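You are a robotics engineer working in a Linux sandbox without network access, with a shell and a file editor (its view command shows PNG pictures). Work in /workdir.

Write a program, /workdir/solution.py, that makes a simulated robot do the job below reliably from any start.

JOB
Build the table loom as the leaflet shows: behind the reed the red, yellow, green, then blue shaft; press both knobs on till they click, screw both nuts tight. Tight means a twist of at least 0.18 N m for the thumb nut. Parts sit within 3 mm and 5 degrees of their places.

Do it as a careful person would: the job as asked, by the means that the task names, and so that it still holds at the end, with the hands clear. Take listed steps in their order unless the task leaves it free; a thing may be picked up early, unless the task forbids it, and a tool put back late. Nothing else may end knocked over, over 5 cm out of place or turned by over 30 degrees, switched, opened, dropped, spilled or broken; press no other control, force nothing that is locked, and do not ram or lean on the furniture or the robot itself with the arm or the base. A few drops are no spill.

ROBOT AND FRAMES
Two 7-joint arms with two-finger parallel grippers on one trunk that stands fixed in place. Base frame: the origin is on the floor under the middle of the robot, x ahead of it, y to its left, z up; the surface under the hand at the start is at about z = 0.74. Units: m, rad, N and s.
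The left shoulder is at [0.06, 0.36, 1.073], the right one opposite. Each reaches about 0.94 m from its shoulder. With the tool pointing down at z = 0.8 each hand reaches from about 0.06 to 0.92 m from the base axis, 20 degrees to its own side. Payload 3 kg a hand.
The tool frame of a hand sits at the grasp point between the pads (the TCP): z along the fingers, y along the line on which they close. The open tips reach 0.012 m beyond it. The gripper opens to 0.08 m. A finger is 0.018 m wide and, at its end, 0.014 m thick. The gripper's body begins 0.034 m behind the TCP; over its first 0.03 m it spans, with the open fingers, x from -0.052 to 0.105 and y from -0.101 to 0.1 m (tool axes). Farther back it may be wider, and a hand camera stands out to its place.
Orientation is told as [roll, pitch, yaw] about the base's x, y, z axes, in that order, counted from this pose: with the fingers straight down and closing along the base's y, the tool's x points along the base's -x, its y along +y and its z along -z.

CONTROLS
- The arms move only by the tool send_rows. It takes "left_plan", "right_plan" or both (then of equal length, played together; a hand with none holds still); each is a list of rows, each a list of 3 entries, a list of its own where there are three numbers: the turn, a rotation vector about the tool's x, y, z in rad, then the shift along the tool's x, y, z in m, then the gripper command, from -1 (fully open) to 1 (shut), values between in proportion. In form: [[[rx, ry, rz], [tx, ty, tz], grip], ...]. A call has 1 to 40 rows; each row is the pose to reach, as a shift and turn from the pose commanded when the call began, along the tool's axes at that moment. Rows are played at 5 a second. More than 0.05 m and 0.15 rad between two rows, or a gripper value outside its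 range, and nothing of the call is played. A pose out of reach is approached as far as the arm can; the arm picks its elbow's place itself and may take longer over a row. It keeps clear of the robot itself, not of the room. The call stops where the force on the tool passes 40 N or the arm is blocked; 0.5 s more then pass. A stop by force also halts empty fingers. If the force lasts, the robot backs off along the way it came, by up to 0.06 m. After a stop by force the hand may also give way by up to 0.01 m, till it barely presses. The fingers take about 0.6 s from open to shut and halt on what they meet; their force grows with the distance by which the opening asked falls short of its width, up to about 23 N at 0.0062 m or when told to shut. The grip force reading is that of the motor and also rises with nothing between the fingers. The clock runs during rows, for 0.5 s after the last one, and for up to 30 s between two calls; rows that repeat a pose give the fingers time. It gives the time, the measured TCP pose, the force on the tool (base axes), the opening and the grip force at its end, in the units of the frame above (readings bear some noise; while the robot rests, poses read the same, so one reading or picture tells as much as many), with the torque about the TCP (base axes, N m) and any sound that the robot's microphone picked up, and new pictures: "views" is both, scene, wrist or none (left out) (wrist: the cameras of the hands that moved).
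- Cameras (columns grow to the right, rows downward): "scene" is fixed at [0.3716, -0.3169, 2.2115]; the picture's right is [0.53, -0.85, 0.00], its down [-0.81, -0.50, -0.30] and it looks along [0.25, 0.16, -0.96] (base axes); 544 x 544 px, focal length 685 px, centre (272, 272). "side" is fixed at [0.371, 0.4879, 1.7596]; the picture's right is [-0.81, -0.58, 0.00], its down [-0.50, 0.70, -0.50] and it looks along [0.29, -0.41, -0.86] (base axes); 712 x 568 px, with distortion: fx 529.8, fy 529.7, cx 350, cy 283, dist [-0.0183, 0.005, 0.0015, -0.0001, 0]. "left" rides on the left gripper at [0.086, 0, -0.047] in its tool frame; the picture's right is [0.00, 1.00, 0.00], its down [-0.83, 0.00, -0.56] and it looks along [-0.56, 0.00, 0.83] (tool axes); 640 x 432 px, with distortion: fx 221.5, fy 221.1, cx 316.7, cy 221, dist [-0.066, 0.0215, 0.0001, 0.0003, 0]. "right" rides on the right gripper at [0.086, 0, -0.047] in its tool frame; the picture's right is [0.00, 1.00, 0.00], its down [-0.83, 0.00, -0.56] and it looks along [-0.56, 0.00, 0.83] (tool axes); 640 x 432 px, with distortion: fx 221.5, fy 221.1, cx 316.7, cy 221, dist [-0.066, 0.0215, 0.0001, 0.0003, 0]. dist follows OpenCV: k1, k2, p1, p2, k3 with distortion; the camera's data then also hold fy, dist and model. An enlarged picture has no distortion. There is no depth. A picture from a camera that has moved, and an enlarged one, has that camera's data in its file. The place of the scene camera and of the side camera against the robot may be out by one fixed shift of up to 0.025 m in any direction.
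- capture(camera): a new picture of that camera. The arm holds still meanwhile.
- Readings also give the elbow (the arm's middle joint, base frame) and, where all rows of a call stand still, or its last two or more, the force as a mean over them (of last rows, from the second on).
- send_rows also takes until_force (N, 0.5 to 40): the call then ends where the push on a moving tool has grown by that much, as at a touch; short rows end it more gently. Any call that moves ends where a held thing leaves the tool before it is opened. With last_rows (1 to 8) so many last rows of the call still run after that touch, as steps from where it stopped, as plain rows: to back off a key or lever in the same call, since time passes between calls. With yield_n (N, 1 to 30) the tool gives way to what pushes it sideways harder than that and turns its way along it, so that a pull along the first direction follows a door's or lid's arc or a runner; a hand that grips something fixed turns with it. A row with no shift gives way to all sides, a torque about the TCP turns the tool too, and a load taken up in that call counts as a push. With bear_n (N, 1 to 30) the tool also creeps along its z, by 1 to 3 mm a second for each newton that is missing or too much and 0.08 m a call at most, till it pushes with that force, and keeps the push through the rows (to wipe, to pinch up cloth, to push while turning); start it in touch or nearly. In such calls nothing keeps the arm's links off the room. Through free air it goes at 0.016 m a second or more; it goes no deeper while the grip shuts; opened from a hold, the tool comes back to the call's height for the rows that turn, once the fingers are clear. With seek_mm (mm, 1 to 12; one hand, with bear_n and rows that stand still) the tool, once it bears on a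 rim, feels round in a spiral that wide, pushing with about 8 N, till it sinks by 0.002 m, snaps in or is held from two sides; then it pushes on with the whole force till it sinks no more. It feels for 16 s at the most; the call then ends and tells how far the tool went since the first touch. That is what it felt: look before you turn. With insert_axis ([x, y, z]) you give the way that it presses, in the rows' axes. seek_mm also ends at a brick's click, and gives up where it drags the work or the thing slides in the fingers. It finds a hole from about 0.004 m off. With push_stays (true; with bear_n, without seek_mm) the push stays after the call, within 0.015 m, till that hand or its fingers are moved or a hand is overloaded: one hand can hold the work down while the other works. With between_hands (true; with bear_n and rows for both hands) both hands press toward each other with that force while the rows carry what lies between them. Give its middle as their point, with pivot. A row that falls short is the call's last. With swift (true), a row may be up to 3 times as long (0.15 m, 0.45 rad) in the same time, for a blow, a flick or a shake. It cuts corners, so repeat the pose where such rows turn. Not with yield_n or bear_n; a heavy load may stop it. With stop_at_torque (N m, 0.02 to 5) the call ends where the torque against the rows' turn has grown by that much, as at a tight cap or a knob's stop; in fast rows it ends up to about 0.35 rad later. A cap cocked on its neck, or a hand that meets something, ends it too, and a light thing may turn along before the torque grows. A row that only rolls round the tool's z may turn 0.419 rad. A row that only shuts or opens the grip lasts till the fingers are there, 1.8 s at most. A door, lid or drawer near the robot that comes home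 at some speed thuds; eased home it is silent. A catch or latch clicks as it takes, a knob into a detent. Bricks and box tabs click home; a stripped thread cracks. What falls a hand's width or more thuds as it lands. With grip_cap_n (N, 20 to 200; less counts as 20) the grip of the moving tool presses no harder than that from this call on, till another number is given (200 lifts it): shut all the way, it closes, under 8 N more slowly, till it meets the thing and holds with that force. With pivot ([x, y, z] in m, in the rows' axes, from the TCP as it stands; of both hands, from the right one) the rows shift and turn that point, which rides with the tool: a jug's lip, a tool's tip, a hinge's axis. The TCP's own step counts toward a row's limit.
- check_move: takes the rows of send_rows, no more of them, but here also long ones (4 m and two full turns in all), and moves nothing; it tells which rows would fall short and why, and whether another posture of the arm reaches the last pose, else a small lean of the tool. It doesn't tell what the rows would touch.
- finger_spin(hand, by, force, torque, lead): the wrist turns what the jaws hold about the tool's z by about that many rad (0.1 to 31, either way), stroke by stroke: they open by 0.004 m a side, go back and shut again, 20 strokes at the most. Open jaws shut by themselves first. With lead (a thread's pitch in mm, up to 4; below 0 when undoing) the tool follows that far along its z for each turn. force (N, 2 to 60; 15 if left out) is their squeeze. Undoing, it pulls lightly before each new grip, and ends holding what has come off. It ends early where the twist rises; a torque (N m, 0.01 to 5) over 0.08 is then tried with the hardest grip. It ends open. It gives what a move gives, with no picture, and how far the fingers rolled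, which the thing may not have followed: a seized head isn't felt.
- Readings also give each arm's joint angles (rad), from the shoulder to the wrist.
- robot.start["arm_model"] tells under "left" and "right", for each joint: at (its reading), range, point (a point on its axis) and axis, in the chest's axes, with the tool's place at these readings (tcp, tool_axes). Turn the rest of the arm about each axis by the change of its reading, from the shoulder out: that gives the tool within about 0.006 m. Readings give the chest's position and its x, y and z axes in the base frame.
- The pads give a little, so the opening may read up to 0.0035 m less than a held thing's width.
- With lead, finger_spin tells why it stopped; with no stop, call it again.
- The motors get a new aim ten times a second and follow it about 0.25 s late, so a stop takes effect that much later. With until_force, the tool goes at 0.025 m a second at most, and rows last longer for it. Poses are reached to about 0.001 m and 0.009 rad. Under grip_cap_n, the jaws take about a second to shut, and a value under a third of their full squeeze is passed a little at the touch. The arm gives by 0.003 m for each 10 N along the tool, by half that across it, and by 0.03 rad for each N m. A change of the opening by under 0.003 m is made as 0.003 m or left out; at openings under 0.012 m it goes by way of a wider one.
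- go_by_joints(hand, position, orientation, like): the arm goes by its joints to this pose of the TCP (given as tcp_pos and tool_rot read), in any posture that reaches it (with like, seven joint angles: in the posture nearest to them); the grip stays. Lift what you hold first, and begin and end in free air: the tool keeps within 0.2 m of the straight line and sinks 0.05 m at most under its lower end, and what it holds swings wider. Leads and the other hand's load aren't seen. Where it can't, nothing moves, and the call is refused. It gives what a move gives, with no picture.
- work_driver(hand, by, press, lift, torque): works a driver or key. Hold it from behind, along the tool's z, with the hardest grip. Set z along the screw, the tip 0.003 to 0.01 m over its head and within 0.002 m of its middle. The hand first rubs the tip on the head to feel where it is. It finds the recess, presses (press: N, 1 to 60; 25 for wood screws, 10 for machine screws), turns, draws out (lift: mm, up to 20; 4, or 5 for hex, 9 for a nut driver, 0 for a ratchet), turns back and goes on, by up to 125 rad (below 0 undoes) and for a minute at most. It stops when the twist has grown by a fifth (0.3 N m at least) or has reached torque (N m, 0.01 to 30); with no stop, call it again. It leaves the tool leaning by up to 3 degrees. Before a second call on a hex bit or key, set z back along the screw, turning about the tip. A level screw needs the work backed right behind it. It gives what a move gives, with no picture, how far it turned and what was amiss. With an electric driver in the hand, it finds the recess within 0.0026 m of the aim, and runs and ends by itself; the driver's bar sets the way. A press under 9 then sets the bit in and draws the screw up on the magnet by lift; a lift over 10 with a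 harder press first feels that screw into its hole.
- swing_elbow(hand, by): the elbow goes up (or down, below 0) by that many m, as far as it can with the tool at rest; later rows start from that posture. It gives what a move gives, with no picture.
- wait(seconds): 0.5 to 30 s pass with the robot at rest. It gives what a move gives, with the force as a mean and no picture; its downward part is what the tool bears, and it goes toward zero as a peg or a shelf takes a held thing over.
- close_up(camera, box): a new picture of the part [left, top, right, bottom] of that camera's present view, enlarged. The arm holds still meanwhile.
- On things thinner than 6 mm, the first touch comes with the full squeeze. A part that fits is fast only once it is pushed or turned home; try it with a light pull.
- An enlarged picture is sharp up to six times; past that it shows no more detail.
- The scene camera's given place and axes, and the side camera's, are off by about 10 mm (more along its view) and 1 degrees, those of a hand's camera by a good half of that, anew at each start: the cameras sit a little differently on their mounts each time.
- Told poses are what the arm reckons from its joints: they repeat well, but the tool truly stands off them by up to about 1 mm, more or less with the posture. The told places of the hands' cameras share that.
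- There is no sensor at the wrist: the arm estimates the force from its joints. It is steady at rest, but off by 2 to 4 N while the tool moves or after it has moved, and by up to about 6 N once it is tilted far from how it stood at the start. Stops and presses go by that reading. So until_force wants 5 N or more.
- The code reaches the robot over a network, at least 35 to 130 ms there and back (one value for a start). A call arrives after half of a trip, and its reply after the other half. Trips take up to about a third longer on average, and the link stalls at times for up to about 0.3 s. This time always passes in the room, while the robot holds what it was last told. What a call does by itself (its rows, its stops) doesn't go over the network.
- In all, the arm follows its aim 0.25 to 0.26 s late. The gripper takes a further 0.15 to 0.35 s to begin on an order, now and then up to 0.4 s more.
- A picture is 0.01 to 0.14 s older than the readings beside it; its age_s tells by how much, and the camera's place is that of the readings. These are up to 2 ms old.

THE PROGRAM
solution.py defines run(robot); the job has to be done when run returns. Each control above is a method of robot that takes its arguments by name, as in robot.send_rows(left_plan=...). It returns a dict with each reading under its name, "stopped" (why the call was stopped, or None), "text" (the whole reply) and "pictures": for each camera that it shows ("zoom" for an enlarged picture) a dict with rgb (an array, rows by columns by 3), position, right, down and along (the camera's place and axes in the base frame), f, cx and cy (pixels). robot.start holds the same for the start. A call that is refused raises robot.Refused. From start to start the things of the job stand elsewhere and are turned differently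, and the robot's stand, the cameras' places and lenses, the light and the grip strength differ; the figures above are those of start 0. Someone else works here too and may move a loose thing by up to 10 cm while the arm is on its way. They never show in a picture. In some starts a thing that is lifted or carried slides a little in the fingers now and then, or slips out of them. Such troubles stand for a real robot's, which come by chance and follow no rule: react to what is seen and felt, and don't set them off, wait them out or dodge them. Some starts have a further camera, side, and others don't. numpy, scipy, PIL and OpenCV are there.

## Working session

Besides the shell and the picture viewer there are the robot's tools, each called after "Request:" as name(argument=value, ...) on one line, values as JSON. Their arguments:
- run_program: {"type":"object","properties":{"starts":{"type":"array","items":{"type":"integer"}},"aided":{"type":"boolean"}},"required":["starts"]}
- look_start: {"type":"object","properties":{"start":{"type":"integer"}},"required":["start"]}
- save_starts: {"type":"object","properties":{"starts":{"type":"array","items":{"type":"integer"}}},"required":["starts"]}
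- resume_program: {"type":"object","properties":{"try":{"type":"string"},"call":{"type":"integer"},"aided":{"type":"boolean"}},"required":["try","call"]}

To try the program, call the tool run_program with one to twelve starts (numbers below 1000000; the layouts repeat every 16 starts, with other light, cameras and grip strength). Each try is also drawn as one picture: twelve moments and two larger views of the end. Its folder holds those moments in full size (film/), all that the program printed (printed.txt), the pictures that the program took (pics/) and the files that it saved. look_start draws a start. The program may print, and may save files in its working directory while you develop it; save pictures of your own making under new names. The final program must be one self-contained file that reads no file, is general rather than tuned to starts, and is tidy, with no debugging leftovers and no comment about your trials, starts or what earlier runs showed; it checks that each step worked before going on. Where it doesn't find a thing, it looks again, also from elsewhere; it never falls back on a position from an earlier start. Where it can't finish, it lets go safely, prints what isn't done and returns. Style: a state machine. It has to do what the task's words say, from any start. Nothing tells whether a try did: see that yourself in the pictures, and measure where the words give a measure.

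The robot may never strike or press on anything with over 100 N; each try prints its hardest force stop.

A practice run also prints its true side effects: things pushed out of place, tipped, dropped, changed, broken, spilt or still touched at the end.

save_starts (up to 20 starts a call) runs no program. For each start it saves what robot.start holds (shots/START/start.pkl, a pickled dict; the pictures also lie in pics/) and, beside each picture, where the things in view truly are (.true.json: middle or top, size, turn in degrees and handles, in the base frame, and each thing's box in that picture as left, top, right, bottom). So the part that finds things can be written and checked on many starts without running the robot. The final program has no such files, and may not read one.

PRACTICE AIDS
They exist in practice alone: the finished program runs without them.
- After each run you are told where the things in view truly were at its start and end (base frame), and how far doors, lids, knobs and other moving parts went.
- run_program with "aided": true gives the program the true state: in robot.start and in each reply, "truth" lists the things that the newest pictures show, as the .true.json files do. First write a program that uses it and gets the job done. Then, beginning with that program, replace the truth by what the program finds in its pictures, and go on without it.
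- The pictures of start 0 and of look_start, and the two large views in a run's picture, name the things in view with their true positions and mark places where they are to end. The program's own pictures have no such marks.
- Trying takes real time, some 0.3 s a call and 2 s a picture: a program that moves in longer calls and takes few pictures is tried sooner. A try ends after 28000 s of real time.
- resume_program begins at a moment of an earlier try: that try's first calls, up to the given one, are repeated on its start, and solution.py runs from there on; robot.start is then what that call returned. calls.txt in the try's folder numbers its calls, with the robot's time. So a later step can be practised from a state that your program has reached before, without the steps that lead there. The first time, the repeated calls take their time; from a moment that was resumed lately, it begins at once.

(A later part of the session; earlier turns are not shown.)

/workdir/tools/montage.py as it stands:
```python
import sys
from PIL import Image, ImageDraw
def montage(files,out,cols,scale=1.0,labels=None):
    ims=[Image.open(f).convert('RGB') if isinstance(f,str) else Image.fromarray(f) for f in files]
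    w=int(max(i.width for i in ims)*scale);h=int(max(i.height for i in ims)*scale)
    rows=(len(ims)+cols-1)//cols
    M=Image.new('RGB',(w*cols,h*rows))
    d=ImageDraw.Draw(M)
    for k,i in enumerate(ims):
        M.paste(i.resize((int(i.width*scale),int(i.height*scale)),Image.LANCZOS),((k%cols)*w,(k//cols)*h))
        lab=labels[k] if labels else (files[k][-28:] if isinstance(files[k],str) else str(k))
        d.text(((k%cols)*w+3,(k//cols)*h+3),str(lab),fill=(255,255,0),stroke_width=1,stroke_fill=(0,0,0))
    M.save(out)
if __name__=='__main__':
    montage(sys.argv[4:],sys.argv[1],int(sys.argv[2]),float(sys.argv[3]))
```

```bash
cd /workdir; cat dev/x_fall.py; cat runs/049_start[123]/log.txt | grep -v "calibrate\|^\[.*choose\|stock" | cut -c1-170 | head -150
```

```text
def told(part): 
    p=part.pose;return '%s yaw %4.0f up %s'%(' '.join('%.3f'%x for x in apply(p,part.shape.middle)),yaw_of(p)/DEG,' '.join('%5.2f'%x for x in p[2,:3]))
def lay(self,part,x,y,yaw,roll):
    bench=self.bench;part.grasp=GRASPS[part.kind.form]
    tk=worked_out(holds(self.arms,part),taker(bench,part,part.pose))
    for h in np.arange(.008,.1,.008):
        goal=upright(x,y,TABLE_Z+h,yaw*DEG)@turn(x=roll*DEG)
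        opts=[(c+strain(arm,bench.room(part),[goal@s@grip],.075),arm,grip,t,goal@s) for c,arm,grip,t in tk[:40] for s in part.grasp.spins]
        c,arm,grip,taking,goal=min(opts,key=first)
        if c<np.inf: break
    print('LAY',part.name,arm.name,c,h)
    self.move=Move(c,arm,part,grip,taking,goal)
    Builder.__dict__['sight'](self);Builder.__dict__['take'](self)
    arm.go(raised(arm.pose,.025),step=.008)
    self.travel(arm,goal@grip)
    part.pose=arm.pose@arm.held
    self.let_go(arm,.075);self.move=None;self.lost=part
def plan(self):
    bench=self.bench;which=round(P.start['left_tcp_pos'][0]*1e3)
    front=min((p for p in bench.parts if p.kind.form=='shaft'),key=lambda p:p.pose[0,3]);yc=front.pose[1,3]
    near=lambda f:min((p for p in bench.parts if p.kind.form==f),key=lambda p:p.pose[0,3])
    if which==552: return [(front,.54,yc-.28,-90,-25),(front,.66,yc-.28,-80,25),(front,.61,yc-.22,0,25)]
    if which==655: return [(near('cap'),.6,yc-.26,90,48),(near('beam'),.62,yc-.25,70,-45),(near('cap'),.6,yc-.28,-20,-48)]
    if which==532: return [(near('post'),.70,yc-.28,-90,25),(near('post'),.6,yc-.17,0,25),(near('side'),.64,yc-.22,10,25)]
def _choose(self):
    bench=self.bench
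    if not hasattr(self,'todo'): self.todo=plan(self);self.cur=None;self.n=0
    self.move=None
    if self.lost and self.n<7: self.n+=1;return 'search'
    self.lost=None
    if self.cur and self.n<7:
        print('NOW',self.cur.name,told(self.cur))
        self.move=m=rescuing_move(self.arms,bench)
        if m:
            print('RESCUE',m.arm.name,'%.1f'%m.cost,'drawn' if m.way else 'carried',m.grip[:3,3]*1e3,m.grip[:3,2]*10,m.goal[:3,3]*1e3,yaw_of(m.goal)/DEG);self.n+=1
            self.after=True
            return 'sight'
        if getattr(self,'after',False): self.after=False;self.lost=self.cur;return 'search'
    if not self.todo: raise Stop
    a=self.todo.pop(0);self.cur=a[0];self.n=0;self.setbacks=[]
    lay(self,*a)
    return 'search'
Builder.choose=_choose
[1] survey c0 t0 
LAY yellow shaft right 0.553987580235497 0.008
[3] sight c46 t93 park yellow shaft r
   sight 0.94 [-1.3 -0.3  0.2  0.4 -0.7  6.6]
[4] take c50 t128 
   take 5.60 [0.1 0.1 0.2 1.  0.7 2.6] [ 0.1 -1.5  0.8]
[5] search c57 t143 
   trace yellow shaft [(2.12, 0.8), (2.12, 0.79), (2.12, 0.79)] [ 581.4 -617.4  743.5] -94.82 [   0. -100.    0.]
NOW yellow shaft 0.581 -0.617 0.744 yaw  -95 up  0.00 -1.00  0.00
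RESCUE right 3.1 carried [  0.  -13.   97.5] [ 0. 10. -0.] [ 530. -628.  740.] -75.00000000000003
[7] sight c64 t159 park yellow shaft r
   sight 0.63 [-0.3 -1.1 -1.1  0.  -2.3  0. ]
[8] take c69 t185 
   TEXT send_rows ['stopped in row 1 (right hand): the force on the tool passed its limit at 40 N (the readings are from after the stop); the commanded pose is now the me
Setback: the right hand has run into something
[9] recover c72 t190 
[11] search c74 t196 
   trace yellow shaft [(1.94, 0.69), (1.94, 0.69), (1.93, 0.69)] [ 580.7 -616.7  742. ] -94.51 [   0. -100.    0.]
NOW yellow shaft 0.581 -0.617 0.742 yaw  -95 up  0.00 -1.00  0.00
RESCUE right 3.5 carried [  0.  -13.   97.5] [ 0. 10. -0.] [ 530. -628.  740.] -75.00000000000003
[13] sight c80 t209 park yellow shaft r
   sight 0.70 [ 0.3 -0.8 -0.6 -0.  -1.5  0. ]
[14] take c85 t235 
   take 15.00 [-0.4 -0.3 -0.6  2.  -2.   5. ] [ 0.7 -0.8  0.4]
[15] carry c88 t240 
   TEXT send_rows ['stopped in row 18 (right hand): the held thing left the tool; the commanded pose is now the measured one']
Setback: the yellow shaft has slipped out of the fingers
[16] recover c90 t246 
[18] search c92 t252 
   trace yellow shaft [(1.96, 0.69), (1.97, 0.67), (1.97, 0.7)] [ 585.3 -621.5  742. ] -75.16 [   0. -100.    0.]
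NOW yellow shaft 0.585 -0.622 0.742 yaw  -75 up  0.00 -1.00  0.00
RESCUE right 3.3 carried [  0.  -13.   97.5] [ 0. 10. -0.] [ 530. -628.  740.] -75.00000000000003
[20] sight c98 t266 park yellow shaft r
   sight 0.76 [ 0.1 -0.9 -0.3  0.  -1.6  0. ]
[21] take c103 t291 
   take 15.00 [-0.5 -0.  -0.4  2.  -3.   2.9] [-1.1 -0.6  0.7]
[22] carry c106 t297 
   carry 15.00
[23] park c108 t303 
   down [0.4 0.5 0.5 0.2 5.  1. ] [ 1.8 -1.9 -0.9]
NOW yellow shaft 0.530 -0.628 0.792 yaw  -75 up  0.00  0.00  1.00
[25] search c112 t309 
   trace yellow shaft [(2.05, 0.77), (2.05, 0.77), (2.06, 0.76)] [ 587.4 -613.3  742. ] -74.79 [   0. -100.    0.]
NOW yellow shaft 0.587 -0.613 0.742 yaw  -75 up  0.00 -1.00  0.00
RESCUE right 3.3 carried [  0.  -13.   97.5] [ 0. 10. -0.] [ 530. -628.  740.] -75.00000000000003
[27] sight c118 t322 park yellow shaft r
   sight 0.78 [ 0.4 -0.5 -0.9 -0.  -6.4  0. ]
[28] take c123 t348 
   take 15.00 [-0.5  0.2 -0.8  4.   2.   4. ] [-0.3 -1.4  4. ]
[29] carry c126 t354 
   carry 15.00
[30] park c128 t359 
   down [ 0.6  0.2  0.   0.2  0.  -4. ] [ 0.9 -1.4 -1.8]
NOW yellow shaft 0.530 -0.628 0.792 yaw  -75 up  0.00  0.00  1.00
[32] search c132 t365 
   trace yellow shaft [(2.02, 0.78), (2.02, 0.79), (2.02, 0.78)] [ 586.9 -613.9  741.6] -74.56 [   0. -100.    0.]
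NOW yellow shaft 0.587 -0.614 0.742 yaw  -75 up  0.00 -1.00  0.00
RESCUE right 3.5 carried [  0.  -13.   97.5] [ 0. 10. -0.] [ 530. -628.  740.] -75.00000000000003
[34] sight c138 t380 park yellow shaft r
   sight 0.78 [ 0.5 -0.8 -0.3 -0.  -1.2  0. ]
[35] take c143 t405 
   take 15.00 [ 0.2 -0.5 -1.1 -1.  -5.   1.9] [-0.3 -0.5  2.1]
[36] carry c146 t411 
   carry 15.00
[37] park c148 t418 
   down [-0.3  0.6  0.2  2.2  2.   2. ] [ 0.6 -3.  -0.1]
LAY yellow shaft right 0.5783133098713837 0.008
[39] sight c152 t423 park yellow shaft r
   sight 0.89 [-0.3  0.1 -1.3  0.8  0.1  5.2]
[40] take c157 t431 
   take 5.90 [ 0.4  0.3  0.5 -2.8  3.1  2.8] [ 1.1 -1.3  0.8]
[41] search c164 t444 
   trace yellow shaft [(2.05, 0.81), (2.06, 0.81), (2.04, 0.8)] [ 622.  -628.8  744.2] 104.99 [   0. -100.    0.]
NOW yellow shaft 0.622 -0.629 0.744 yaw  105 up  0.00 -1.00  0.00
RESCUE right 2.9 carried [  0.  -13.   97.5] [ 0. 10. -0.] [ 530. -628.  740.] -75.00000000000003
[43] sight c171 t461 park yellow shaft r
   sight 0.66 [ 0.3  0.5 -1.2  0.   0.2 -0. ]
[44] take c175 t482 
   take 15.00 [-0.1  0.1  0.7  0.   2.  -0.7] [ 0.7 -0.8  0.4]
[45] carry c178 t488 
   carry 15.00
[46] park c181 t499 
   down [-0.3  0.8  0.7  0.2 -2.  -2. ] [ 1.6 -2.7 -1.6]
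NOW yellow shaft 0.530 -0.628 0.792 yaw  -75 up  0.00  0.00  1.00
[48] search c185 t505 
   trace yellow shaft [(1.82, 0.68), (1.82, 0.69), (1.82, 0.69)] [ 532.  -628.   791.3] -74.92 [  0.   0. 100.]
NOW yellow shaft 0.532 -0.628 0.791 yaw  -75 up  0.00  0.00  1.00
LAY yellow shaft right 0.537306770640861 0.008
[50] sight c191 t518 park yellow shaft r
   sight 0.87 [-0.5 -0.1 -0.   1.1  0.7  0.2]
[51] take c195 t534 
   take 5.90 [-0.8 -0.2  0.4  3.9 -3.3  2.2] [ 0.3 -1.2  0.8]
[52] search c202 t549 
   trace yellow shaft [(1.93, 0.77), (1.93, 0.78), (1.93, 0.77)] [ 607.8 -595.7  742.3] 179.79 [   0. -100.    0.]
NOW yellow shaft 0.608 -0.596 0.742 yaw  180 up  0.00 -1.00  0.00
RESCUE right 4.3 carried [ 24.  -13.   97.5] [ 0. 10. -0.] [ 530. -578.  740.] -150.00000000000003
[54] sight c208 t562 park yellow shaft r
   sight 0.72 [-0.7  0.1 -0.4  0.   0.5 -0. ]
[55] take c212 t585 
   take 15.00 [-1.1 -1.2 -1.1 -0.  -2.  -1.1] [-0.3 -0.9  0.5]
[56] carry c215 t591 
   carry 15.00
[57] park c217 t597 
   down [ 0.7  0.3  0.2  0.2 -2.  -1.6] [ 2.1 -4.7 -3.6]
NOW yellow shaft 0.530 -0.578 0.792 yaw -150 up  0.00  0.00  1.00
[59] search c221 t603 
   trace yellow shaft [(1.34, 0.7), (1.34, 0.7), (1.34, 0.71)] [ 529.5 -578.   791.1] 30.08 [  0.   0. 100.]
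NOW yellow shaft 0.530 -0.578 0.791 yaw   30 up  0.00  0.00  1.00
[1] survey c0 t0 
LAY reed cap left inf 0.096
[3] sight c49 t98 park reed cap l
   sight 1.00 [-0.  -0.5 -1.  -0.1  0.2 -1.1]
[4] take c54 t136 
   take 21.40 [-0.3 -0.1 -0.3  1.2 -2.7 -3.5] [ 0.2 -0.1  3.9]
Setback: it found no way there; nothing moved
[5] recover c64 t166 
   held 0.96 [-0.4 -0.2 -0.1 -0.  -0.1  0.1]
   down [ 0.3 -0.4  0.1  0.2 -0.1  0.6] [ 0.1 -0.5  1.7]
NOW reed cap 0.800 0.150 0.751 yaw    1 up -0.00 -0.00  1.00
LAY beam right 8.83674532506967 0.04
[7] sight c73 t187 park beam r
   sight 1.00 [-0.4 -0.2 -0.2  0.   0.1 -1.8]
[8] take c79 t198 
   take 16.10 [-0.  -0.6  0.2 -3.5 -3.   5.3] [-3.3 -0.1  5. ]
[9] search c88 t221 
   trace beam [(1.98, 0.81), (1.98, 0.82), (1.98, 0.81)] [ 621.  -689.6  768.3] 74.40 [12.4 -1.9 99.2]
NOW beam 0.621 -0.690 0.768 yaw   74 up  0.12 -0.02  0.99
LAY reed cap left inf 0.096
[11] sight c95 t233 park reed cap l
   sight 1.00 [ 0.7 -0.3  0.  -0.  -0.1 -0.9]
[12] take c100 t258 
   take 21.40 [-0.2 -0.1 -0.4  2.2 -0.6  2.5] [ 0.3 -0.7  0.1]
Setback: it found no way there; nothing moved
[13] recover c107 t279 
   held 0.96 [ 0.1 -0.2 -0.1 -0.  -1.8  1.4]
   down [ 0.   0.4 -0.1  0.2 -4.8 -4.2] [0.8 0.2 0.8]
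NOW reed cap 0.801 0.150 0.751 yaw    1 up -0.00 -0.00  1.00
[1] survey c0 t0 
LAY post right 1.7501154194441835 0.008
[3] sight c48 t91 park post r
   sight 0.75 [-0.1 -0.1 -0.9 -0.8 -0.5  2.6]
[4] take c52 t125 
   take 22.10 [ 0.3  0.3 -0.2  1.4  2.2 -4.3] [ 1.   0.5 -0.6]
[5] search c59 t141 
   trace post [(2.05, 0.72), (2.05, 0.72), (1.28, 0.74)] [ 591.7 -667.2  749.9] -91.83 [  0. 100.   0.]
NOW post 0.592 -0.667 0.750 yaw  -92 up  0.00  1.00  0.00
RESCUE right 1.1 drawn [  0.   5. 183.] [  0. -10.  -0.] [ 666.4 -657.2  749.9] -51.82751372007117
[7] sight c65 t152 park post r
   sight 0.87 [-0.6  0.3 -0.5 -0.  -0.7 -0. ]
[8] take c69 t174 
```

```bash
cd /workdir/runs/050_start1017; ls ov_8[0-9][0-9]* | tr '\n' ' '; python ../../tools/montage.py ../../tmp/m.png 1 0.95 ov_814_trace.jpg ov_827_trace.jpg ov_869_trace.jpg;  python ../../tools/montage.py ../../tmp/m2.png 3 0.9 ov_800_sight.jpg ov_816_sight.jpg ov_830_sight.jpg; cat ../../src/55_trace.py
```

```text
ov_800_sight.jpg ov_814_trace.jpg ov_816_sight.jpg ov_827_trace.jpg ov_830_sight.jpg ov_837_held.jpg ov_840_aim.jpg ov_842_held.jpg ov_845_held.jpg ov_869_trace.jpg ov_877_trace.jpg ov_886_trace.jpg ov_896_trace.jpg # ---------------------------------------------------------------- finding a part that lies anyhow

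COARSE = 3
BEARINGS = 12
HIGHEST_REST = 0.2
QUARTER_TURNS = [turn(*vector) for vector in Rotation.create_group("O").as_rotvec()]


class Skin:
    """Points on the box round a part, painted and other ones, and the edges that it shows from each of many sides."""

    def __init__(self, kind, dice, count=100):
        self.shape = shape = kind.shape
        size, mark = np.ptp(shape.bounds, axis=0), MARKS.get(kind.form, shape)
        faces = np.tile(size.prod() / size, 2)
        normals = np.vstack([np.eye(3), -np.eye(3)])[dice.choice(6, 4000, p=faces / faces.sum())]
        points = shape.middle + size * np.where(normals, normals / 2, dice.uniform(-0.5, 0.5, normals.shape))
        painted = np.any([np.all((points > low - 0.001) & (points < high + 0.001), 1) for low, high in mark.filled], 0)
        groups = [np.flatnonzero(painted == flag) for flag in (False, True)]
        chosen = np.concatenate([group[:count] for group in groups])
        self.points, self.normals, self.painted = points[chosen], normals[chosen], painted[chosen].astype(int)
        self.areas = np.array([max(1, len(group) / count) for group in groups])[self.painted] * faces.sum() / len(points)
        self.sides, edges, counts = unit(dice.normal(size=(400, 3))), [], []
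        for eye in shape.middle + 0.35 * self.sides:
            points, tangents = shape.outline(eye)
            seen = dice.permutation(np.flatnonzero(~shape.hides(eye, points)))
            edges.append(np.stack([points, points + 0.001 * tangents])[:, np.resize(seen, count)])
            counts.append(len(seen))
        self.edges, self.richness = np.array(edges, np.float32), np.array(counts) / np.mean(counts)


class Clues:
    """Where a view differs from what is known of the bench, where it shows a lost part's paint, and its edges."""

    def __init__(self, view, bench, lost):
        self.view, eye = view, view.pose[:3, 3]
        rgb = cv2.blur(view.rgb, (COARSE, COARSE))[::COARSE, ::COARSE]
        pixels = COARSE * np.moveaxis(np.indices(rgb.shape[:2])[::-1], 0, -1)
        self.rays = np.dstack([(pixels - view.centre) / view.focal, np.ones(rgb.shape[:2])]) @ view.pose[:3, :3].T
        scene = [(*bench.table, "table")] + [(*stand, "pine") for stand in bench.stands]
        plain = len(scene)
        scene += [(Solid(part.shape.bounds) if GRASPS[part.kind.form].thin else part.shape, part.pose, part.kind.paint)
                  for part in bench.parts if part is not lost] + [(*solid, "black") for solid in view.own]
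        ends = eye + self.rays.reshape(-1, 3)
        depths = np.array([shape.depth(apply(inverse(pose), eye), apply(inverse(pose), ends)) for shape, pose, _ in scene])
        self.depth, nearest = depths.min(0).reshape(rgb.shape[:2]), depths.argmin(0).reshape(rgb.shape[:2])
        cell = (eye + self.rays * np.minimum(self.depth, 9)[..., None])[..., :2] - bench.bounds[0]
        known = (nearest > 0) | (view.sample(np.pad(bench.free, 1).astype(np.float32), cell[..., ::-1] / GRAIN + 1) > 0.5)
        like = {paint: np.minimum(4 * likeness(view, paint, rgb), 1) for paint in PAINTS}
        usual = np.take_along_axis(np.array([like[paint] for _, _, paint in scene]), nearest[None], 0)[0]
        self.maps = known * np.array([0.5 * (0.8 - usual) * (nearest < plain), like[lost.kind.paint] - usual])
        slopes = [cv2.Sobel(view.tone, cv2.CV_32F, *order, scale=25) for order in ((1, 0), (0, 1))]
        steps = cv2.Canny(*(slope.astype(np.int16) for slope in slopes), 30, 60, L2gradient=True) > 0
        doubled = cv2.blur(((slopes[0] + 1j * slopes[1]) ** 2).sum(2).view(np.float32).reshape(*steps.shape, 2), (3, 3))
        bearing = np.arctan2(doubled[..., 1], doubled[..., 0]) / 2 + np.pi / 2
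        alike = [steps & (np.abs(wrap(bearing - k * np.pi / BEARINGS, np.pi)) < 0.28) for k in range(BEARINGS)]
        self.misses = np.minimum([cv2.distanceTransform(np.uint8(~these), cv2.DIST_L2, 3) for these in alike], 40)
        self.spacing = np.array([4 * cv2.blur(np.minimum(miss, 12), (25, 25)) for miss in self.misses])

    def visible(self, seen):
        """Which points, given in the camera's frame, are in view; and their rows and columns."""
        pixels = self.view.pixel(seen)
        column, row = np.moveaxis(np.clip(pixels + 0.5, 0, self.view.size - COARSE), -1, 0).astype(int)
        return self.view.shows(pixels) & (seen[..., 2] < self.depth[row // COARSE, column // COARSE] + 0.004), row, column

    def score(self, skin, poses, blur):
        """How well the colours and how well the edges speak for the part at each of the poses, give or take blur."""
        local = (inverse(self.view.pose) @ poses).astype(np.float32)
        turns = local[:, :3, :3].transpose(0, 2, 1)
        eyes = -(turns @ local[:, :3, 3:])[..., 0]
        seen = skin.points.astype(np.float32) @ turns + local[:, None, :3, 3]
        facing = np.maximum(eyes @ skin.normals.T - np.sum(skin.points * skin.normals, 1), 0) * skin.areas
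        facing /= np.maximum(seen[..., 2], 0.2) ** 3
        visible, row, column = self.visible(seen)
        colour = (facing * visible * self.maps[skin.painted, (row + 1) // COARSE, (column + 1) // COARSE]).sum(1)
        side = ((eyes - skin.shape.middle) @ skin.sides.T).argmax(1)
        seen, ahead = np.moveaxis(skin.edges[side] @ turns[:, None] + local[:, None, None, :3, 3], 1, 0)
        visible, row, column = self.visible(seen)
        run = self.view.pixel(ahead) - self.view.pixel(seen)
        where = np.rint(np.arctan2(run[..., 1], run[..., 0]) * BEARINGS / np.pi).astype(int) % BEARINGS, row, column
        width = blur * self.view.focal / np.maximum(seen[..., 2], 0.2)
        odds = np.maximum(self.spacing[where] / (2.5 * width), 1) * np.exp(-0.5 * (self.misses[where] / width) ** 2)
        return np.array([colour, (visible * np.log(0.4 + 0.6 * odds)).mean(1) * skin.richness[side]])

    def guesses(self, skin, dice, count):
        """Poses in which the part might have come to rest, each with one point of it at a telling pixel."""
        point = dice.integers(len(skin.points), size=count)
        telling = np.maximum(self.maps.reshape(2, -1) - 0.2, 1e-9)
        drawn = [dice.choice(len(chance), count, p=chance / chance.sum()) for chance in telling]
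        pixel = np.choose(skin.painted[point], drawn)
        roll = np.where(dice.random(count) < 0.6, dice.choice([-90, 0, 90], count), dice.uniform(-110, 110, count))
        poses = np.tile(np.eye(4), (count, 1, 1))
        poses[:, :3, :3] = Rotation.from_euler("xz", np.c_[roll, dice.uniform(0, 360, count)], degrees=True).as_matrix()
        offsets = np.einsum("nij,nj->ni", poses[:, :3, :3], skin.points[point])
        support = TABLE_Z + np.minimum(0.025 * dice.exponential(size=count) ** 2, HIGHEST_REST) * (dice.random(count) < 0.6)
        heights = support + offsets[:, 2] - (poses[:, 2, :3] @ skin.shape.corners.T).min(1)
        eye, rays = self.view.pose[:3, 3], self.rays.reshape(-1, 3)[pixel]
        poses[:, :3, 3] = eye + rays * ((heights - eye[2]) / rays[:, 2])[:, None] - offsets
        return poses


def climb(score, shape, poses, dice, steps, fewest):
    """Improves poses by chance trials of the given sizes, and drops the poorest. Returns the others, best first."""
    lever = np.maximum(np.roll(np.ptp(shape.bounds, axis=0), 1), np.roll(np.ptp(shape.bounds, axis=0), 2)) / 2
    for step in steps:
        tries = max(6, 1500 // len(poses))
        sixes = step * dice.normal(size=(len(poses), tries, 6)) * (dice.random((len(poses), tries, 6)) < 0.4)
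        sixes[:, 0] = 0
        sixes = sixes.reshape(-1, 6)
        changes = np.tile(np.eye(4), (len(sixes), 1, 1))
        changes[:, :3, :3], changes[:, :3, 3] = Rotation.from_rotvec(sixes[:, 3:] / lever).as_matrix(), sixes[:, :3]
        trials = np.repeat(poses, tries, 0) @ shift(*shape.middle) @ changes @ shift(*-shape.middle)
        floor = TABLE_Z - (trials[:, 2, :3] @ shape.corners.T).min(1)
        trials[:, 2, 3] = np.clip(trials[:, 2, 3], floor, floor + HIGHEST_REST)
        scores = score(trials, step).reshape(-1, tries)
        best = np.argsort(-scores.max(1))[:max(fewest, int(0.88 * len(poses)))]
        poses = trials.reshape(-1, tries, 4, 4)[best, scores.argmax(1)[best]]
    return poses


def plainly(kind, pose):
    """Among the poses that are the same for a part, the most upright one; a slight tilt is taken for none."""
    up, middle = pose[2, :3], kind.shape.middle
    if kind.form == "roller":
        pose = pose @ turn(x=-np.arctan2(up[1], up[2]))
    elif kind.form == "top" and up[2] < 0:
        pose = pose @ shift(*middle) @ turn(x=np.pi) @ shift(*-middle)
    if abs(up[1]) > np.cos(4 * DEG) and not kind.round:
        return upright(*apply(pose, middle), yaw_of(pose)) @ turn(x=np.sign(up[1]) * np.pi / 2) @ shift(*-middle)
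    if tilt_of(pose) > (10 if kind.round else 2.5) * DEG:
        return pose @ turn(z=-np.arctan2(up[0], up[1]) * kind.round)
    return upright(*apply(pose, middle), yaw_of(pose)) @ shift(*-middle)


def settle_anyhow(views, shape, pose, others, play):
    """Fits a solid that need not stand upright. Returns its pose and how well its edges agree."""
    level = upright(*apply(pose, shape.middle), yaw_of(pose))
    group = Group([(shape, inverse(level) @ pose)])
    length, width, height = np.abs(group.corners).max(0)
    spread = play * np.array([1, 1, 0.5, 0.5 / max(width, height), 0.5 / length, 0.9 / max(length, width)])
    fit, merit = settle(views, group, level, spread, others)
    return fit @ inverse(level) @ pose, merit


def trace(views, bench, part, within):
    """The likeliest pose of a lost part, in any attitude, up to about some way from where it was; and how well it fits."""
    kind, shape, middle, dice = part.kind, part.shape, np.r_[part.shape.middle, 1], np.random.default_rng(0)
    skin, clues = Skin(kind, dice), [Clues(view, bench, part) for view in views]

    def evidence(poses, blur):
        return np.hstack([np.mean([clue.score(skin, some, blur) for clue in clues], 0)
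                          for some in np.array_split(poses, 1 + len(poses) // 1000)])

    def strayed(poses):
        return np.sum((((poses - part.pose) @ middle)[:, :2] / within) ** 2, 1)

    def score(poses, step):
        return weights @ evidence(poses, max(0.7 * step, 0.001)) + 0.15 * (poses[:, 2, 2] > 0.95) - strayed(poses)

    poses = np.vstack([clue.guesses(skin, dice, 30000 // len(clues)) for clue in clues] + [part.pose[None]])
    first_look = evidence(poses, 0.012)
    weights = np.array([1 / max(first_look[0].max(), 1e-6), 1])
    poses = poses[np.argsort(strayed(poses) - weights @ first_look)[:400]]
    poses = climb(score, shape, poses, dice, np.geomspace(0.012, 0.0015, 30), 10)
    turned = poses[0] @ shift(*shape.middle) @ QUARTER_TURNS @ shift(*-shape.middle)
    poses = climb(score, shape, np.vstack([turned, poses]), dice, np.geomspace(0.005, 0.0007, 16), 34)
    fits = []
    for pose in poses[:3]:
        for play in (0.002, 0.001):
            pose, agreed = settle_anyhow(views, shape, plainly(kind, pose), bench.solids(part), play)
        twin = any(other is shape and np.linalg.norm((at - pose) @ middle) < 0.012 for other, at in bench.solids(part))
        fits.append((score(pose[None], 0)[0], plainly(kind, pose), agreed * (not twin)))
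    note("trace", part.name, str([(round(float(fit[0]), 2), round(fit[2], 2)) for fit in fits]), apply(max(fits, key=first)[1], shape.middle) * 1e3, yaw_of(max(fits, key=first)[1]) / DEG, max(fits, key=first)[1][2, :3] * 100, views, [(shape, max(fits, key=first)[1])])
    return max(fits, key=first)[1:]
```

View /workdir/tmp/m.png

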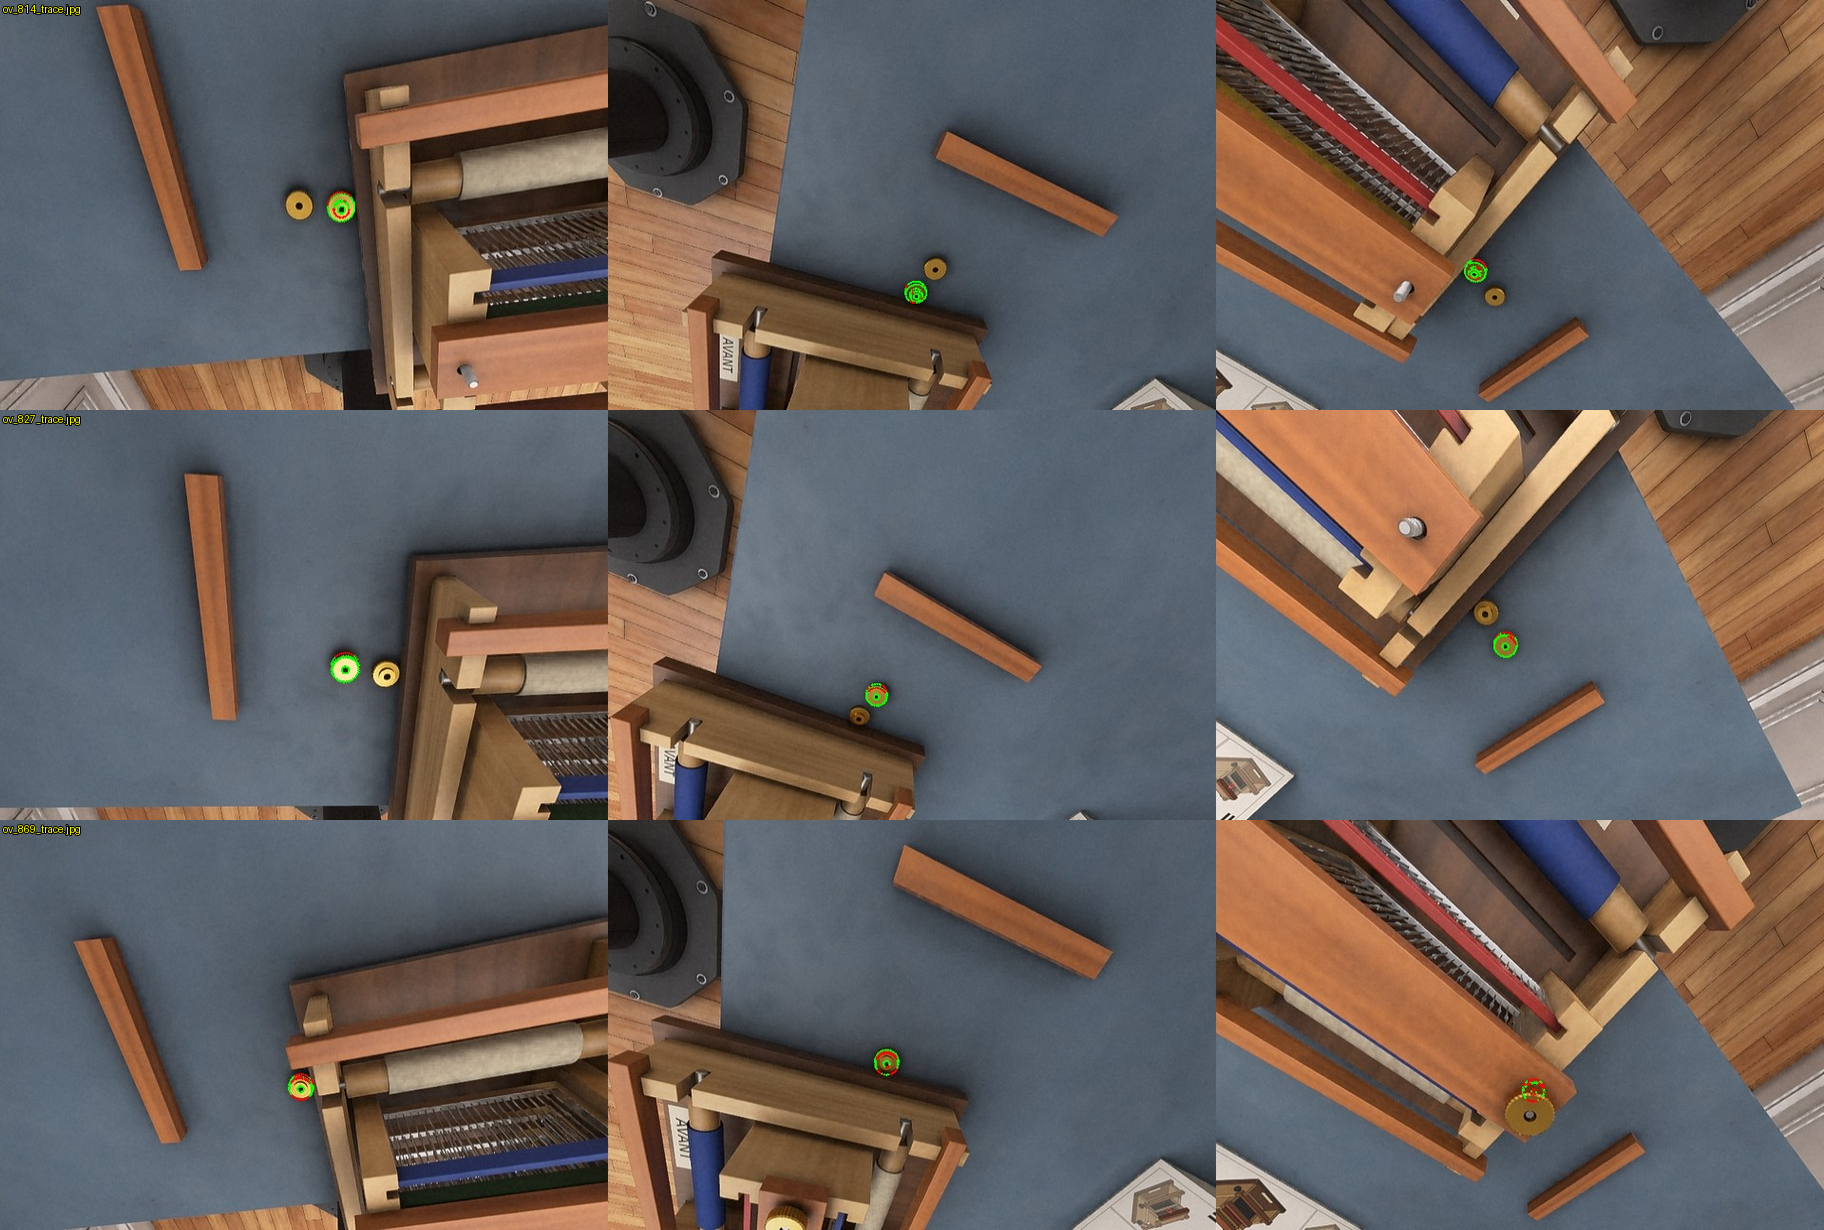

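View /workdir/tmp/m2.png

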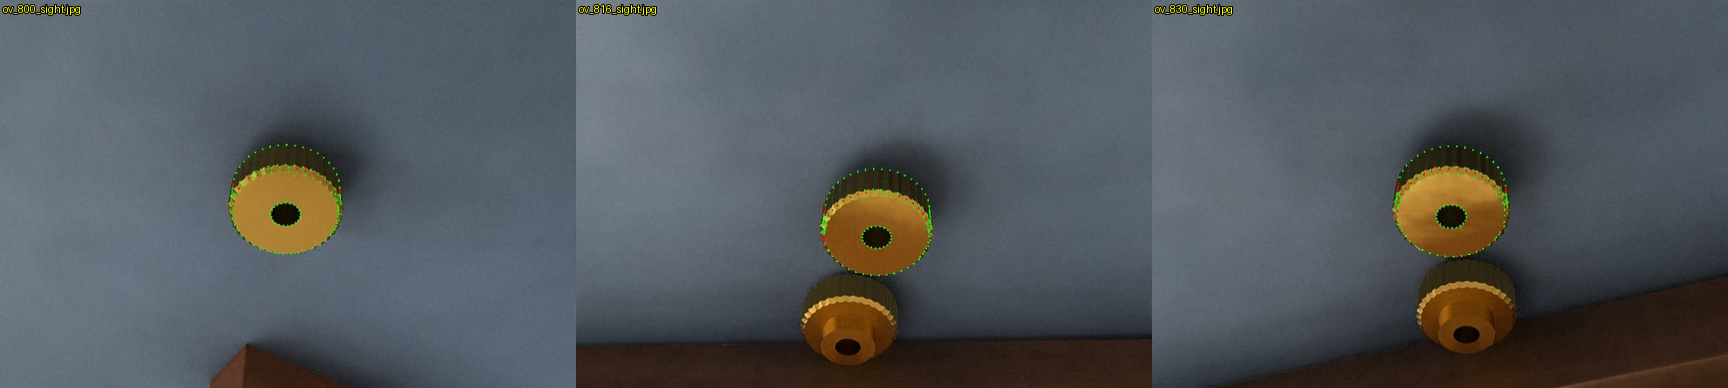

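```bash
cd /workdir; for d in runs/0[345]*_start10*; do n=$(grep -c "^\[.*\] carry" $d/log.txt 2>/dev/null); echo "$(basename $d) carries=$n: $(grep -B1 'slipped out\|left the tool' $d/log.txt 2>/dev/null | grep -o 'row [0-9]*\|the [a-z ]* has slipped' | sed 's/the //;s/ has slipped//' | tr '\n' ' ' | cut -c1-200)"; done; cat src/35_find.py | sed -n 150,239p
```

```text
035_start1000 carries=8: warp roller row 14 cloth roller 
035_start1001 carries=6: row 5 warp roller 
035_start1002 carries=20: row 5 yellow shaft row 4 castle top 
035_start1003 carries=9: 
037_start1003 carries=0: 
038_start1003 carries=0: 
039_start1002 carries=22: row 12 reed 
040_start1004 carries=13: row 8 knob row 3 yellow shaft 
041_start1005 carries=0: 
042_start1005 carries=0: 
043_start1006 carries=20: 
043_start1007 carries=21: 
044_start1008 carries=15: 
044_start1009 carries=25: row 5 side 
044_start1010 carries=23: 
044_start1011 carries=0: 
045_start1008 carries=19: 
045_start1010 carries=7: 
046_start1010 carries=22: 
046_start1011 carries=10: row 5 beam 
046_start1012 carries=20: 
046_start1013 carries=19: row 5 reed 
050_start1014 carries=17: row 5 beam row 9 red shaft 
050_start1015 carries=21: 
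050_start1016 carries=21: 
050_start1017 carries=24: row 4 beam row 9 post row 13 nut 
        match *= (np.minimum(contrast / 0.25, 1) ** 2).mean() if len(beyond) else 0.5
    if kind.form == "roller":
        long_end = spots(view, kind, pose, [(0.132, y) for y in np.linspace(-0.008, 0.008, 17)], others)
        match *= np.clip(np.ptp(colours(long_end)[:, 2]) / 0.5, 0.6, 1) if len(long_end) else 0.8
    return len(inside) / len(kind.inside), match


def locate(views, kind, pose, others=(), play=0.005):
    """Fits a part, by its coloured piece first if it has one. Returns its pose and a merit from 0 to 1."""
    shares = []
    if kind.form in MARKS:
        mark = MARKS[kind.form]
        pose, agreed = settle([tinted(view, kind.paint) for view in views], mark, pose, standing(mark, play), others)
        play, shares = min(play, 0.002), [agreed]
    pose, agreed = settle(views, kind.shape, pose, standing(kind.shape, play), others)
    return pose, np.mean(shares + [agreed]) * max(painted(view, kind, pose, others) for view in views)[1]


def weigh(views, kind, pose, others):
    """Fits a proposal in the two views that show it best. Returns its merit, from 0 to 1, and its pose."""
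    def worth(view):
        sight_line = pose[:3, 3] - view.pose[:3, 3]
        return painted(view, kind, pose, others)[0] ** 2 * view.focal * -sight_line[2] / (sight_line @ sight_line)

    worths = np.array([worth(view) for view in views])
    chosen = [views[k] for k in np.argsort(-worths)[:2] if worths[k] > 0.4 * worths.max()]
    best = 0.0, pose
    for flip in (0, np.pi)[:1 + kind.flips]:
        fits = [locate([view], kind, pose @ turn(z=flip), others, 0.008) for view in chosen]
        merits = [merit * min(1, 0.4 + painted(view, kind, at, others)[0]) for view, (at, merit) in zip(chosen, fits)]
        if merits and np.mean(merits) > best[0]:
            best = np.mean(merits), fits[int(np.argmax(merits))][0]
    return best


def footprint(shape, pose, origin, grain=GRAIN):
    """The outline of a solid from above, in the cells of a plan view."""
    return cv2.convexHull(np.rint((apply(pose, shape.corners)[:, 1::-1] - origin[::-1]) / grain).astype(np.int32))


def candidates(views, kind, bounds, others=()):
    """All likely poses of a kind with their merits, best first."""
    wide = np.array(bounds) + [[-kind.margin], [kind.margin]]
    levels = {"post": (0.05, 0.5, 0.95), "side": (0.1, 0.6)}.get(kind.form, (0.95,))
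    room = np.ones(plan_view(views[0], views[0].tone, wide, 0)[1].shape, np.uint8)
    for level in levels:
        room[bare(views, wide, kind.rest + level * kind.height)] = 0
    for shape, pose in others:
        if shape is not STANDS.get(kind.form):
            cv2.fillConvexPoly(room, footprint(shape, pose, wide[0]), 0)
    proposals = sorted((p for view in views for p in propose(view, kind, wide, room > 0)), key=lambda p: -p[0])
    tried = []
    for _, pose in proposals:
        if len(tried) < 3 + 2 * kind.count and all(apart(pose, known)[0] > 0.008 for known in tried):
            tried.append(pose)
    return sorted((weigh(views, kind, pose, others) for pose in tried), key=lambda c: -c[0])


def rough_place(views, kind, bounds):
    """Where the views on the whole put a large part, however their cameras sit; None if they show none."""
    wide = np.array(bounds) + [[-kind.margin], [kind.margin]]
    room = np.ones(plan_view(views[0], views[0].tone, wide, 0)[1].shape, bool)
    found = sorted((p for view in views for p in propose(view, kind, wide, room, 1)), key=lambda p: -p[0])
    if not found:
        return None
    best = found[0][1]
    alike = np.array([(*pose[:2, 3], wrap(yaw_of(pose) - yaw_of(best), np.pi)) for _, pose in found])
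    x, y, yaw = alike[np.all(np.abs(alike - alike[0]) < (0.03, 0.03, 0.06), 1)].mean(0)
    return upright(x, y, kind.rest, yaw_of(best) + yaw)


def table_white(view):
    """The colour of the table top, which is the bluest large thing under the camera."""
    below = view.pose[:2, 3]
    rgb, covered = plan_view(view, view.rgb, [below + (0.03, -0.45), below + (0.45, 0.45)], TABLE_Z, 0.01)
    found = colours(rgb[covered])
    return np.median(found[found[:, 0] < np.percentile(found[:, 0], 40)], 0)


def table_bounds(views):
    """The near and far corner of the table top, as far as the hands can work on it."""
    area, grain = np.array([(0.2, -1.3), (FARTHEST, 1.3)]), 0.004
    top = cv2.morphologyEx(bare(views, area, TABLE_Z, grain).astype(np.uint8), cv2.MORPH_OPEN, np.ones((3, 3)))
    _, labels, sizes, _ = cv2.connectedComponentsWithStats(cv2.dilate(top, np.ones((9, 9))))
    top = (top > 0) & (labels == 1 + sizes[1:, cv2.CC_STAT_AREA].argmax())
    front = int(np.median(top.argmax(0)[top.any(0)]))
    strip = np.flatnonzero(top[front:front + 25].mean(0) > 0.4)
    return area[0] + grain * np.array([(front, strip[0]), (np.flatnonzero(top.any(1))[-1], strip[-1])])
```

```bash
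cd /workdir; export OMP_NUM_THREADS=1; sed -n 1,60p src/35_find.py | grep -n "class Kind" -A32; grep -n "def settle" -A28 src/30_view.py; grep -n "class Room" -A40 src/20_shape.py; head -12 src/10_geom.py
```

```text
22:class Kind:
23-    """A sort of part: its solid, its colour, and the face (in mm) that it shows from above."""
24-
25-    def __init__(self, shape, paint, face, rest=0, count=1, flips=False):
26-        self.shape, self.paint, self.count, self.flips = SHAPES[shape], paint, count, flips
27-        self.form = shape
28-        self.rest = TABLE_Z + rest * MM
29-        length, width, self.height = np.array(face) * MM
30-        self.round = length == width
31-        if self.round:
32-            angle = np.linspace(0, 2 * np.pi, 20, endpoint=False)
33-            self.normals = np.c_[np.cos(angle), np.sin(angle)]
34-            self.rim, self.weights = self.normals * length / 2, np.full(20, 1.5 / 20)
35-            self.inside, self.beyond = self.rim * 0.68, self.rim + self.normals * 0.009
36-        else:
37-            sides = [(x * length, s * width / 2) for s in (-1, 1) for x in np.linspace(-0.47, 0.47, 14)]
38-            ends = [(s * length / 2, y * width) for s in (-1, 1) for y in (-0.25, 0, 0.25)]
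39-            self.rim, self.normals = np.array(sides + ends), np.array([(0, 1)] * 28 + [(1, 0)] * 6)
40-            self.weights = np.array([1 / 28] * 28 + [0.5 / 6] * 6)
41-            aside = max(0.2 * width, width / 2 - 0.045)
42-            self.inside = np.array([(x * length, s * aside) for x in np.linspace(-0.46, 0.46, 12) for s in (-1, 1)])
43-            self.beyond = np.array([(s * (length / 2 + 0.008), 0) for s in (-1, 1)])
44-        self.margin = np.abs(self.rim).max() * 1.5 + 0.012
45-
46-
47-SHAFT_ORDER = ("red", "yellow", "green", "blue")
48-KINDS = {
49-    "base": Kind("base", "walnut", (270, 324, 26), flips=True),
50-    "side": Kind("side", "pine", (300, 16, 100), count=2),
51-    "post": Kind("post", "pine", (106, 22, 166), count=2, flips=True),
52-    "reed": Kind("reed", "pine", (170, 8, 135), rest=5),
53-    **{paint + " shaft": Kind("shaft", paint, (166, 6, 105), rest=5) for paint in SHAFT_ORDER},
54-    "cloth roller": Kind("roller", "blue", (140, 31, 0), rest=21, flips=True),
162:def settle(views, shape, pose, spread, others=(), pivot=(0, 0, 0)):
163-    """Fits a solid that may have shifted and turned about pivot by as much as spread tells, axis by axis.
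164-
165-    Returns its pose and how well its edges agree.
166-    """
167-    there, back = pose @ shift(*pivot), inverse(shift(*pivot))
168-    seen_from = [inverse(view.pose) @ there for view in views]
169-
170-    def place(numbers, k):
171-        return seen_from[k] @ twist(numbers) @ back
172-
173-    extent = np.abs(shape.corners - pivot).max(0)
174-    spans = spread * np.r_[1, 1, 1, np.maximum(np.roll(extent, 1), np.roll(extent, 2))]
175-    steps = np.where((spans >= np.sort(spans)[-3]) & (spans > 0.0012), np.minimum(np.ceil(spans / 0.0007), 8), 0)
176-    ranges = [np.arange(-count, count + 1) * most / max(count, 1) for count, most in zip(steps, spread)]
177-    numbers = scan([Sight(view, shape, pose, 1.8 * spans.max(), others) for view in views], place, ranges)
178-    sights = [Sight(view, shape, there @ twist(numbers) @ back, 0.004, others) for view in views]
179-    numbers, _ = solve(sights, place, spread, numbers, np.minimum(NARROWING, max(spread[:3])))
180-    return there @ twist(numbers) @ back, agreed_share(sights, place, numbers)
181-
182-
183-def standing(shape, play):
184-    """The spread of a solid that stands on the table within play of where it is expected."""
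185-    lever = np.abs(shape.bounds[:, :2]).max()
186-    return np.array([play, play, 0.001, 0.002, 0.002, min(0.05, 0.7 * play / lever) * (lever > 0.02)])
187-
188-
189-def calibrate(views, shape, mount, pose):
190-    """Refines how a hand's camera sits on its mount, from several views of one solid. Returns mount, pose, merit."""
165:class Room:
166-    """The boxes of a number of placed solids, for asking how near something comes to them."""
167-
168-    def __init__(self, solids):
169-        self.middles = np.vstack([apply(pose, shape.filled.mean(1)) for shape, pose in solids])
170-        self.axes = np.vstack([np.tile(pose[:3, :3].T, (len(shape.filled), 1, 1)) for shape, pose in solids])
171-        self.halves = np.vstack([(shape.filled[:, 1] - shape.filled[:, 0]) / 2 for shape, _ in solids])
172-
173-    def gap(self, boxes, pose, most=0.04):
174-        """The least distance of boxes at pose from the solids, as far as a parting plane shows it."""
175-        middles, halves, own = apply(pose, boxes.mean(1)), (boxes[:, 1] - boxes[:, 0]) / 2, pose[:3, :3].T
176-        between = self.middles[:, None] - middles
177-        rough = np.abs(between @ own.T) - halves - np.einsum("mj,mjk->mk", self.halves, np.abs(self.axes @ own.T))[:, None]
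178-        solid, box = np.nonzero(rough.max(2) < most)
179-        if not len(solid):
180-            return most
181-        axes = self.axes[solid]
182-        crossed = unit(np.cross(axes[:, :, None], own).reshape(-1, 9, 3))
183-        normals = np.concatenate([axes, crossed], 1)
184-        gaps = (np.abs(np.einsum("nad,nd->na", normals, between[solid, box]))
185-                - np.einsum("naj,nj->na", np.abs(normals @ axes.transpose(0, 2, 1)), self.halves[solid])
186-                - np.einsum("naj,nj->na", np.abs(normals @ own.T), halves[box]))
187-        gaps[np.abs(normals).sum(2) < 0.5] = -1
188-        return min(most, np.maximum(gaps.max(1), rough[solid, box].max(1)).min())
189-
190-
import copy
import itertools

import cv2
import numpy as np
from scipy.spatial.transform import Rotation

MM = 0.001
DEG = np.pi / 180
UP = np.array([0.0, 0.0, 1.0])
HANDS = ("left", "right")
```

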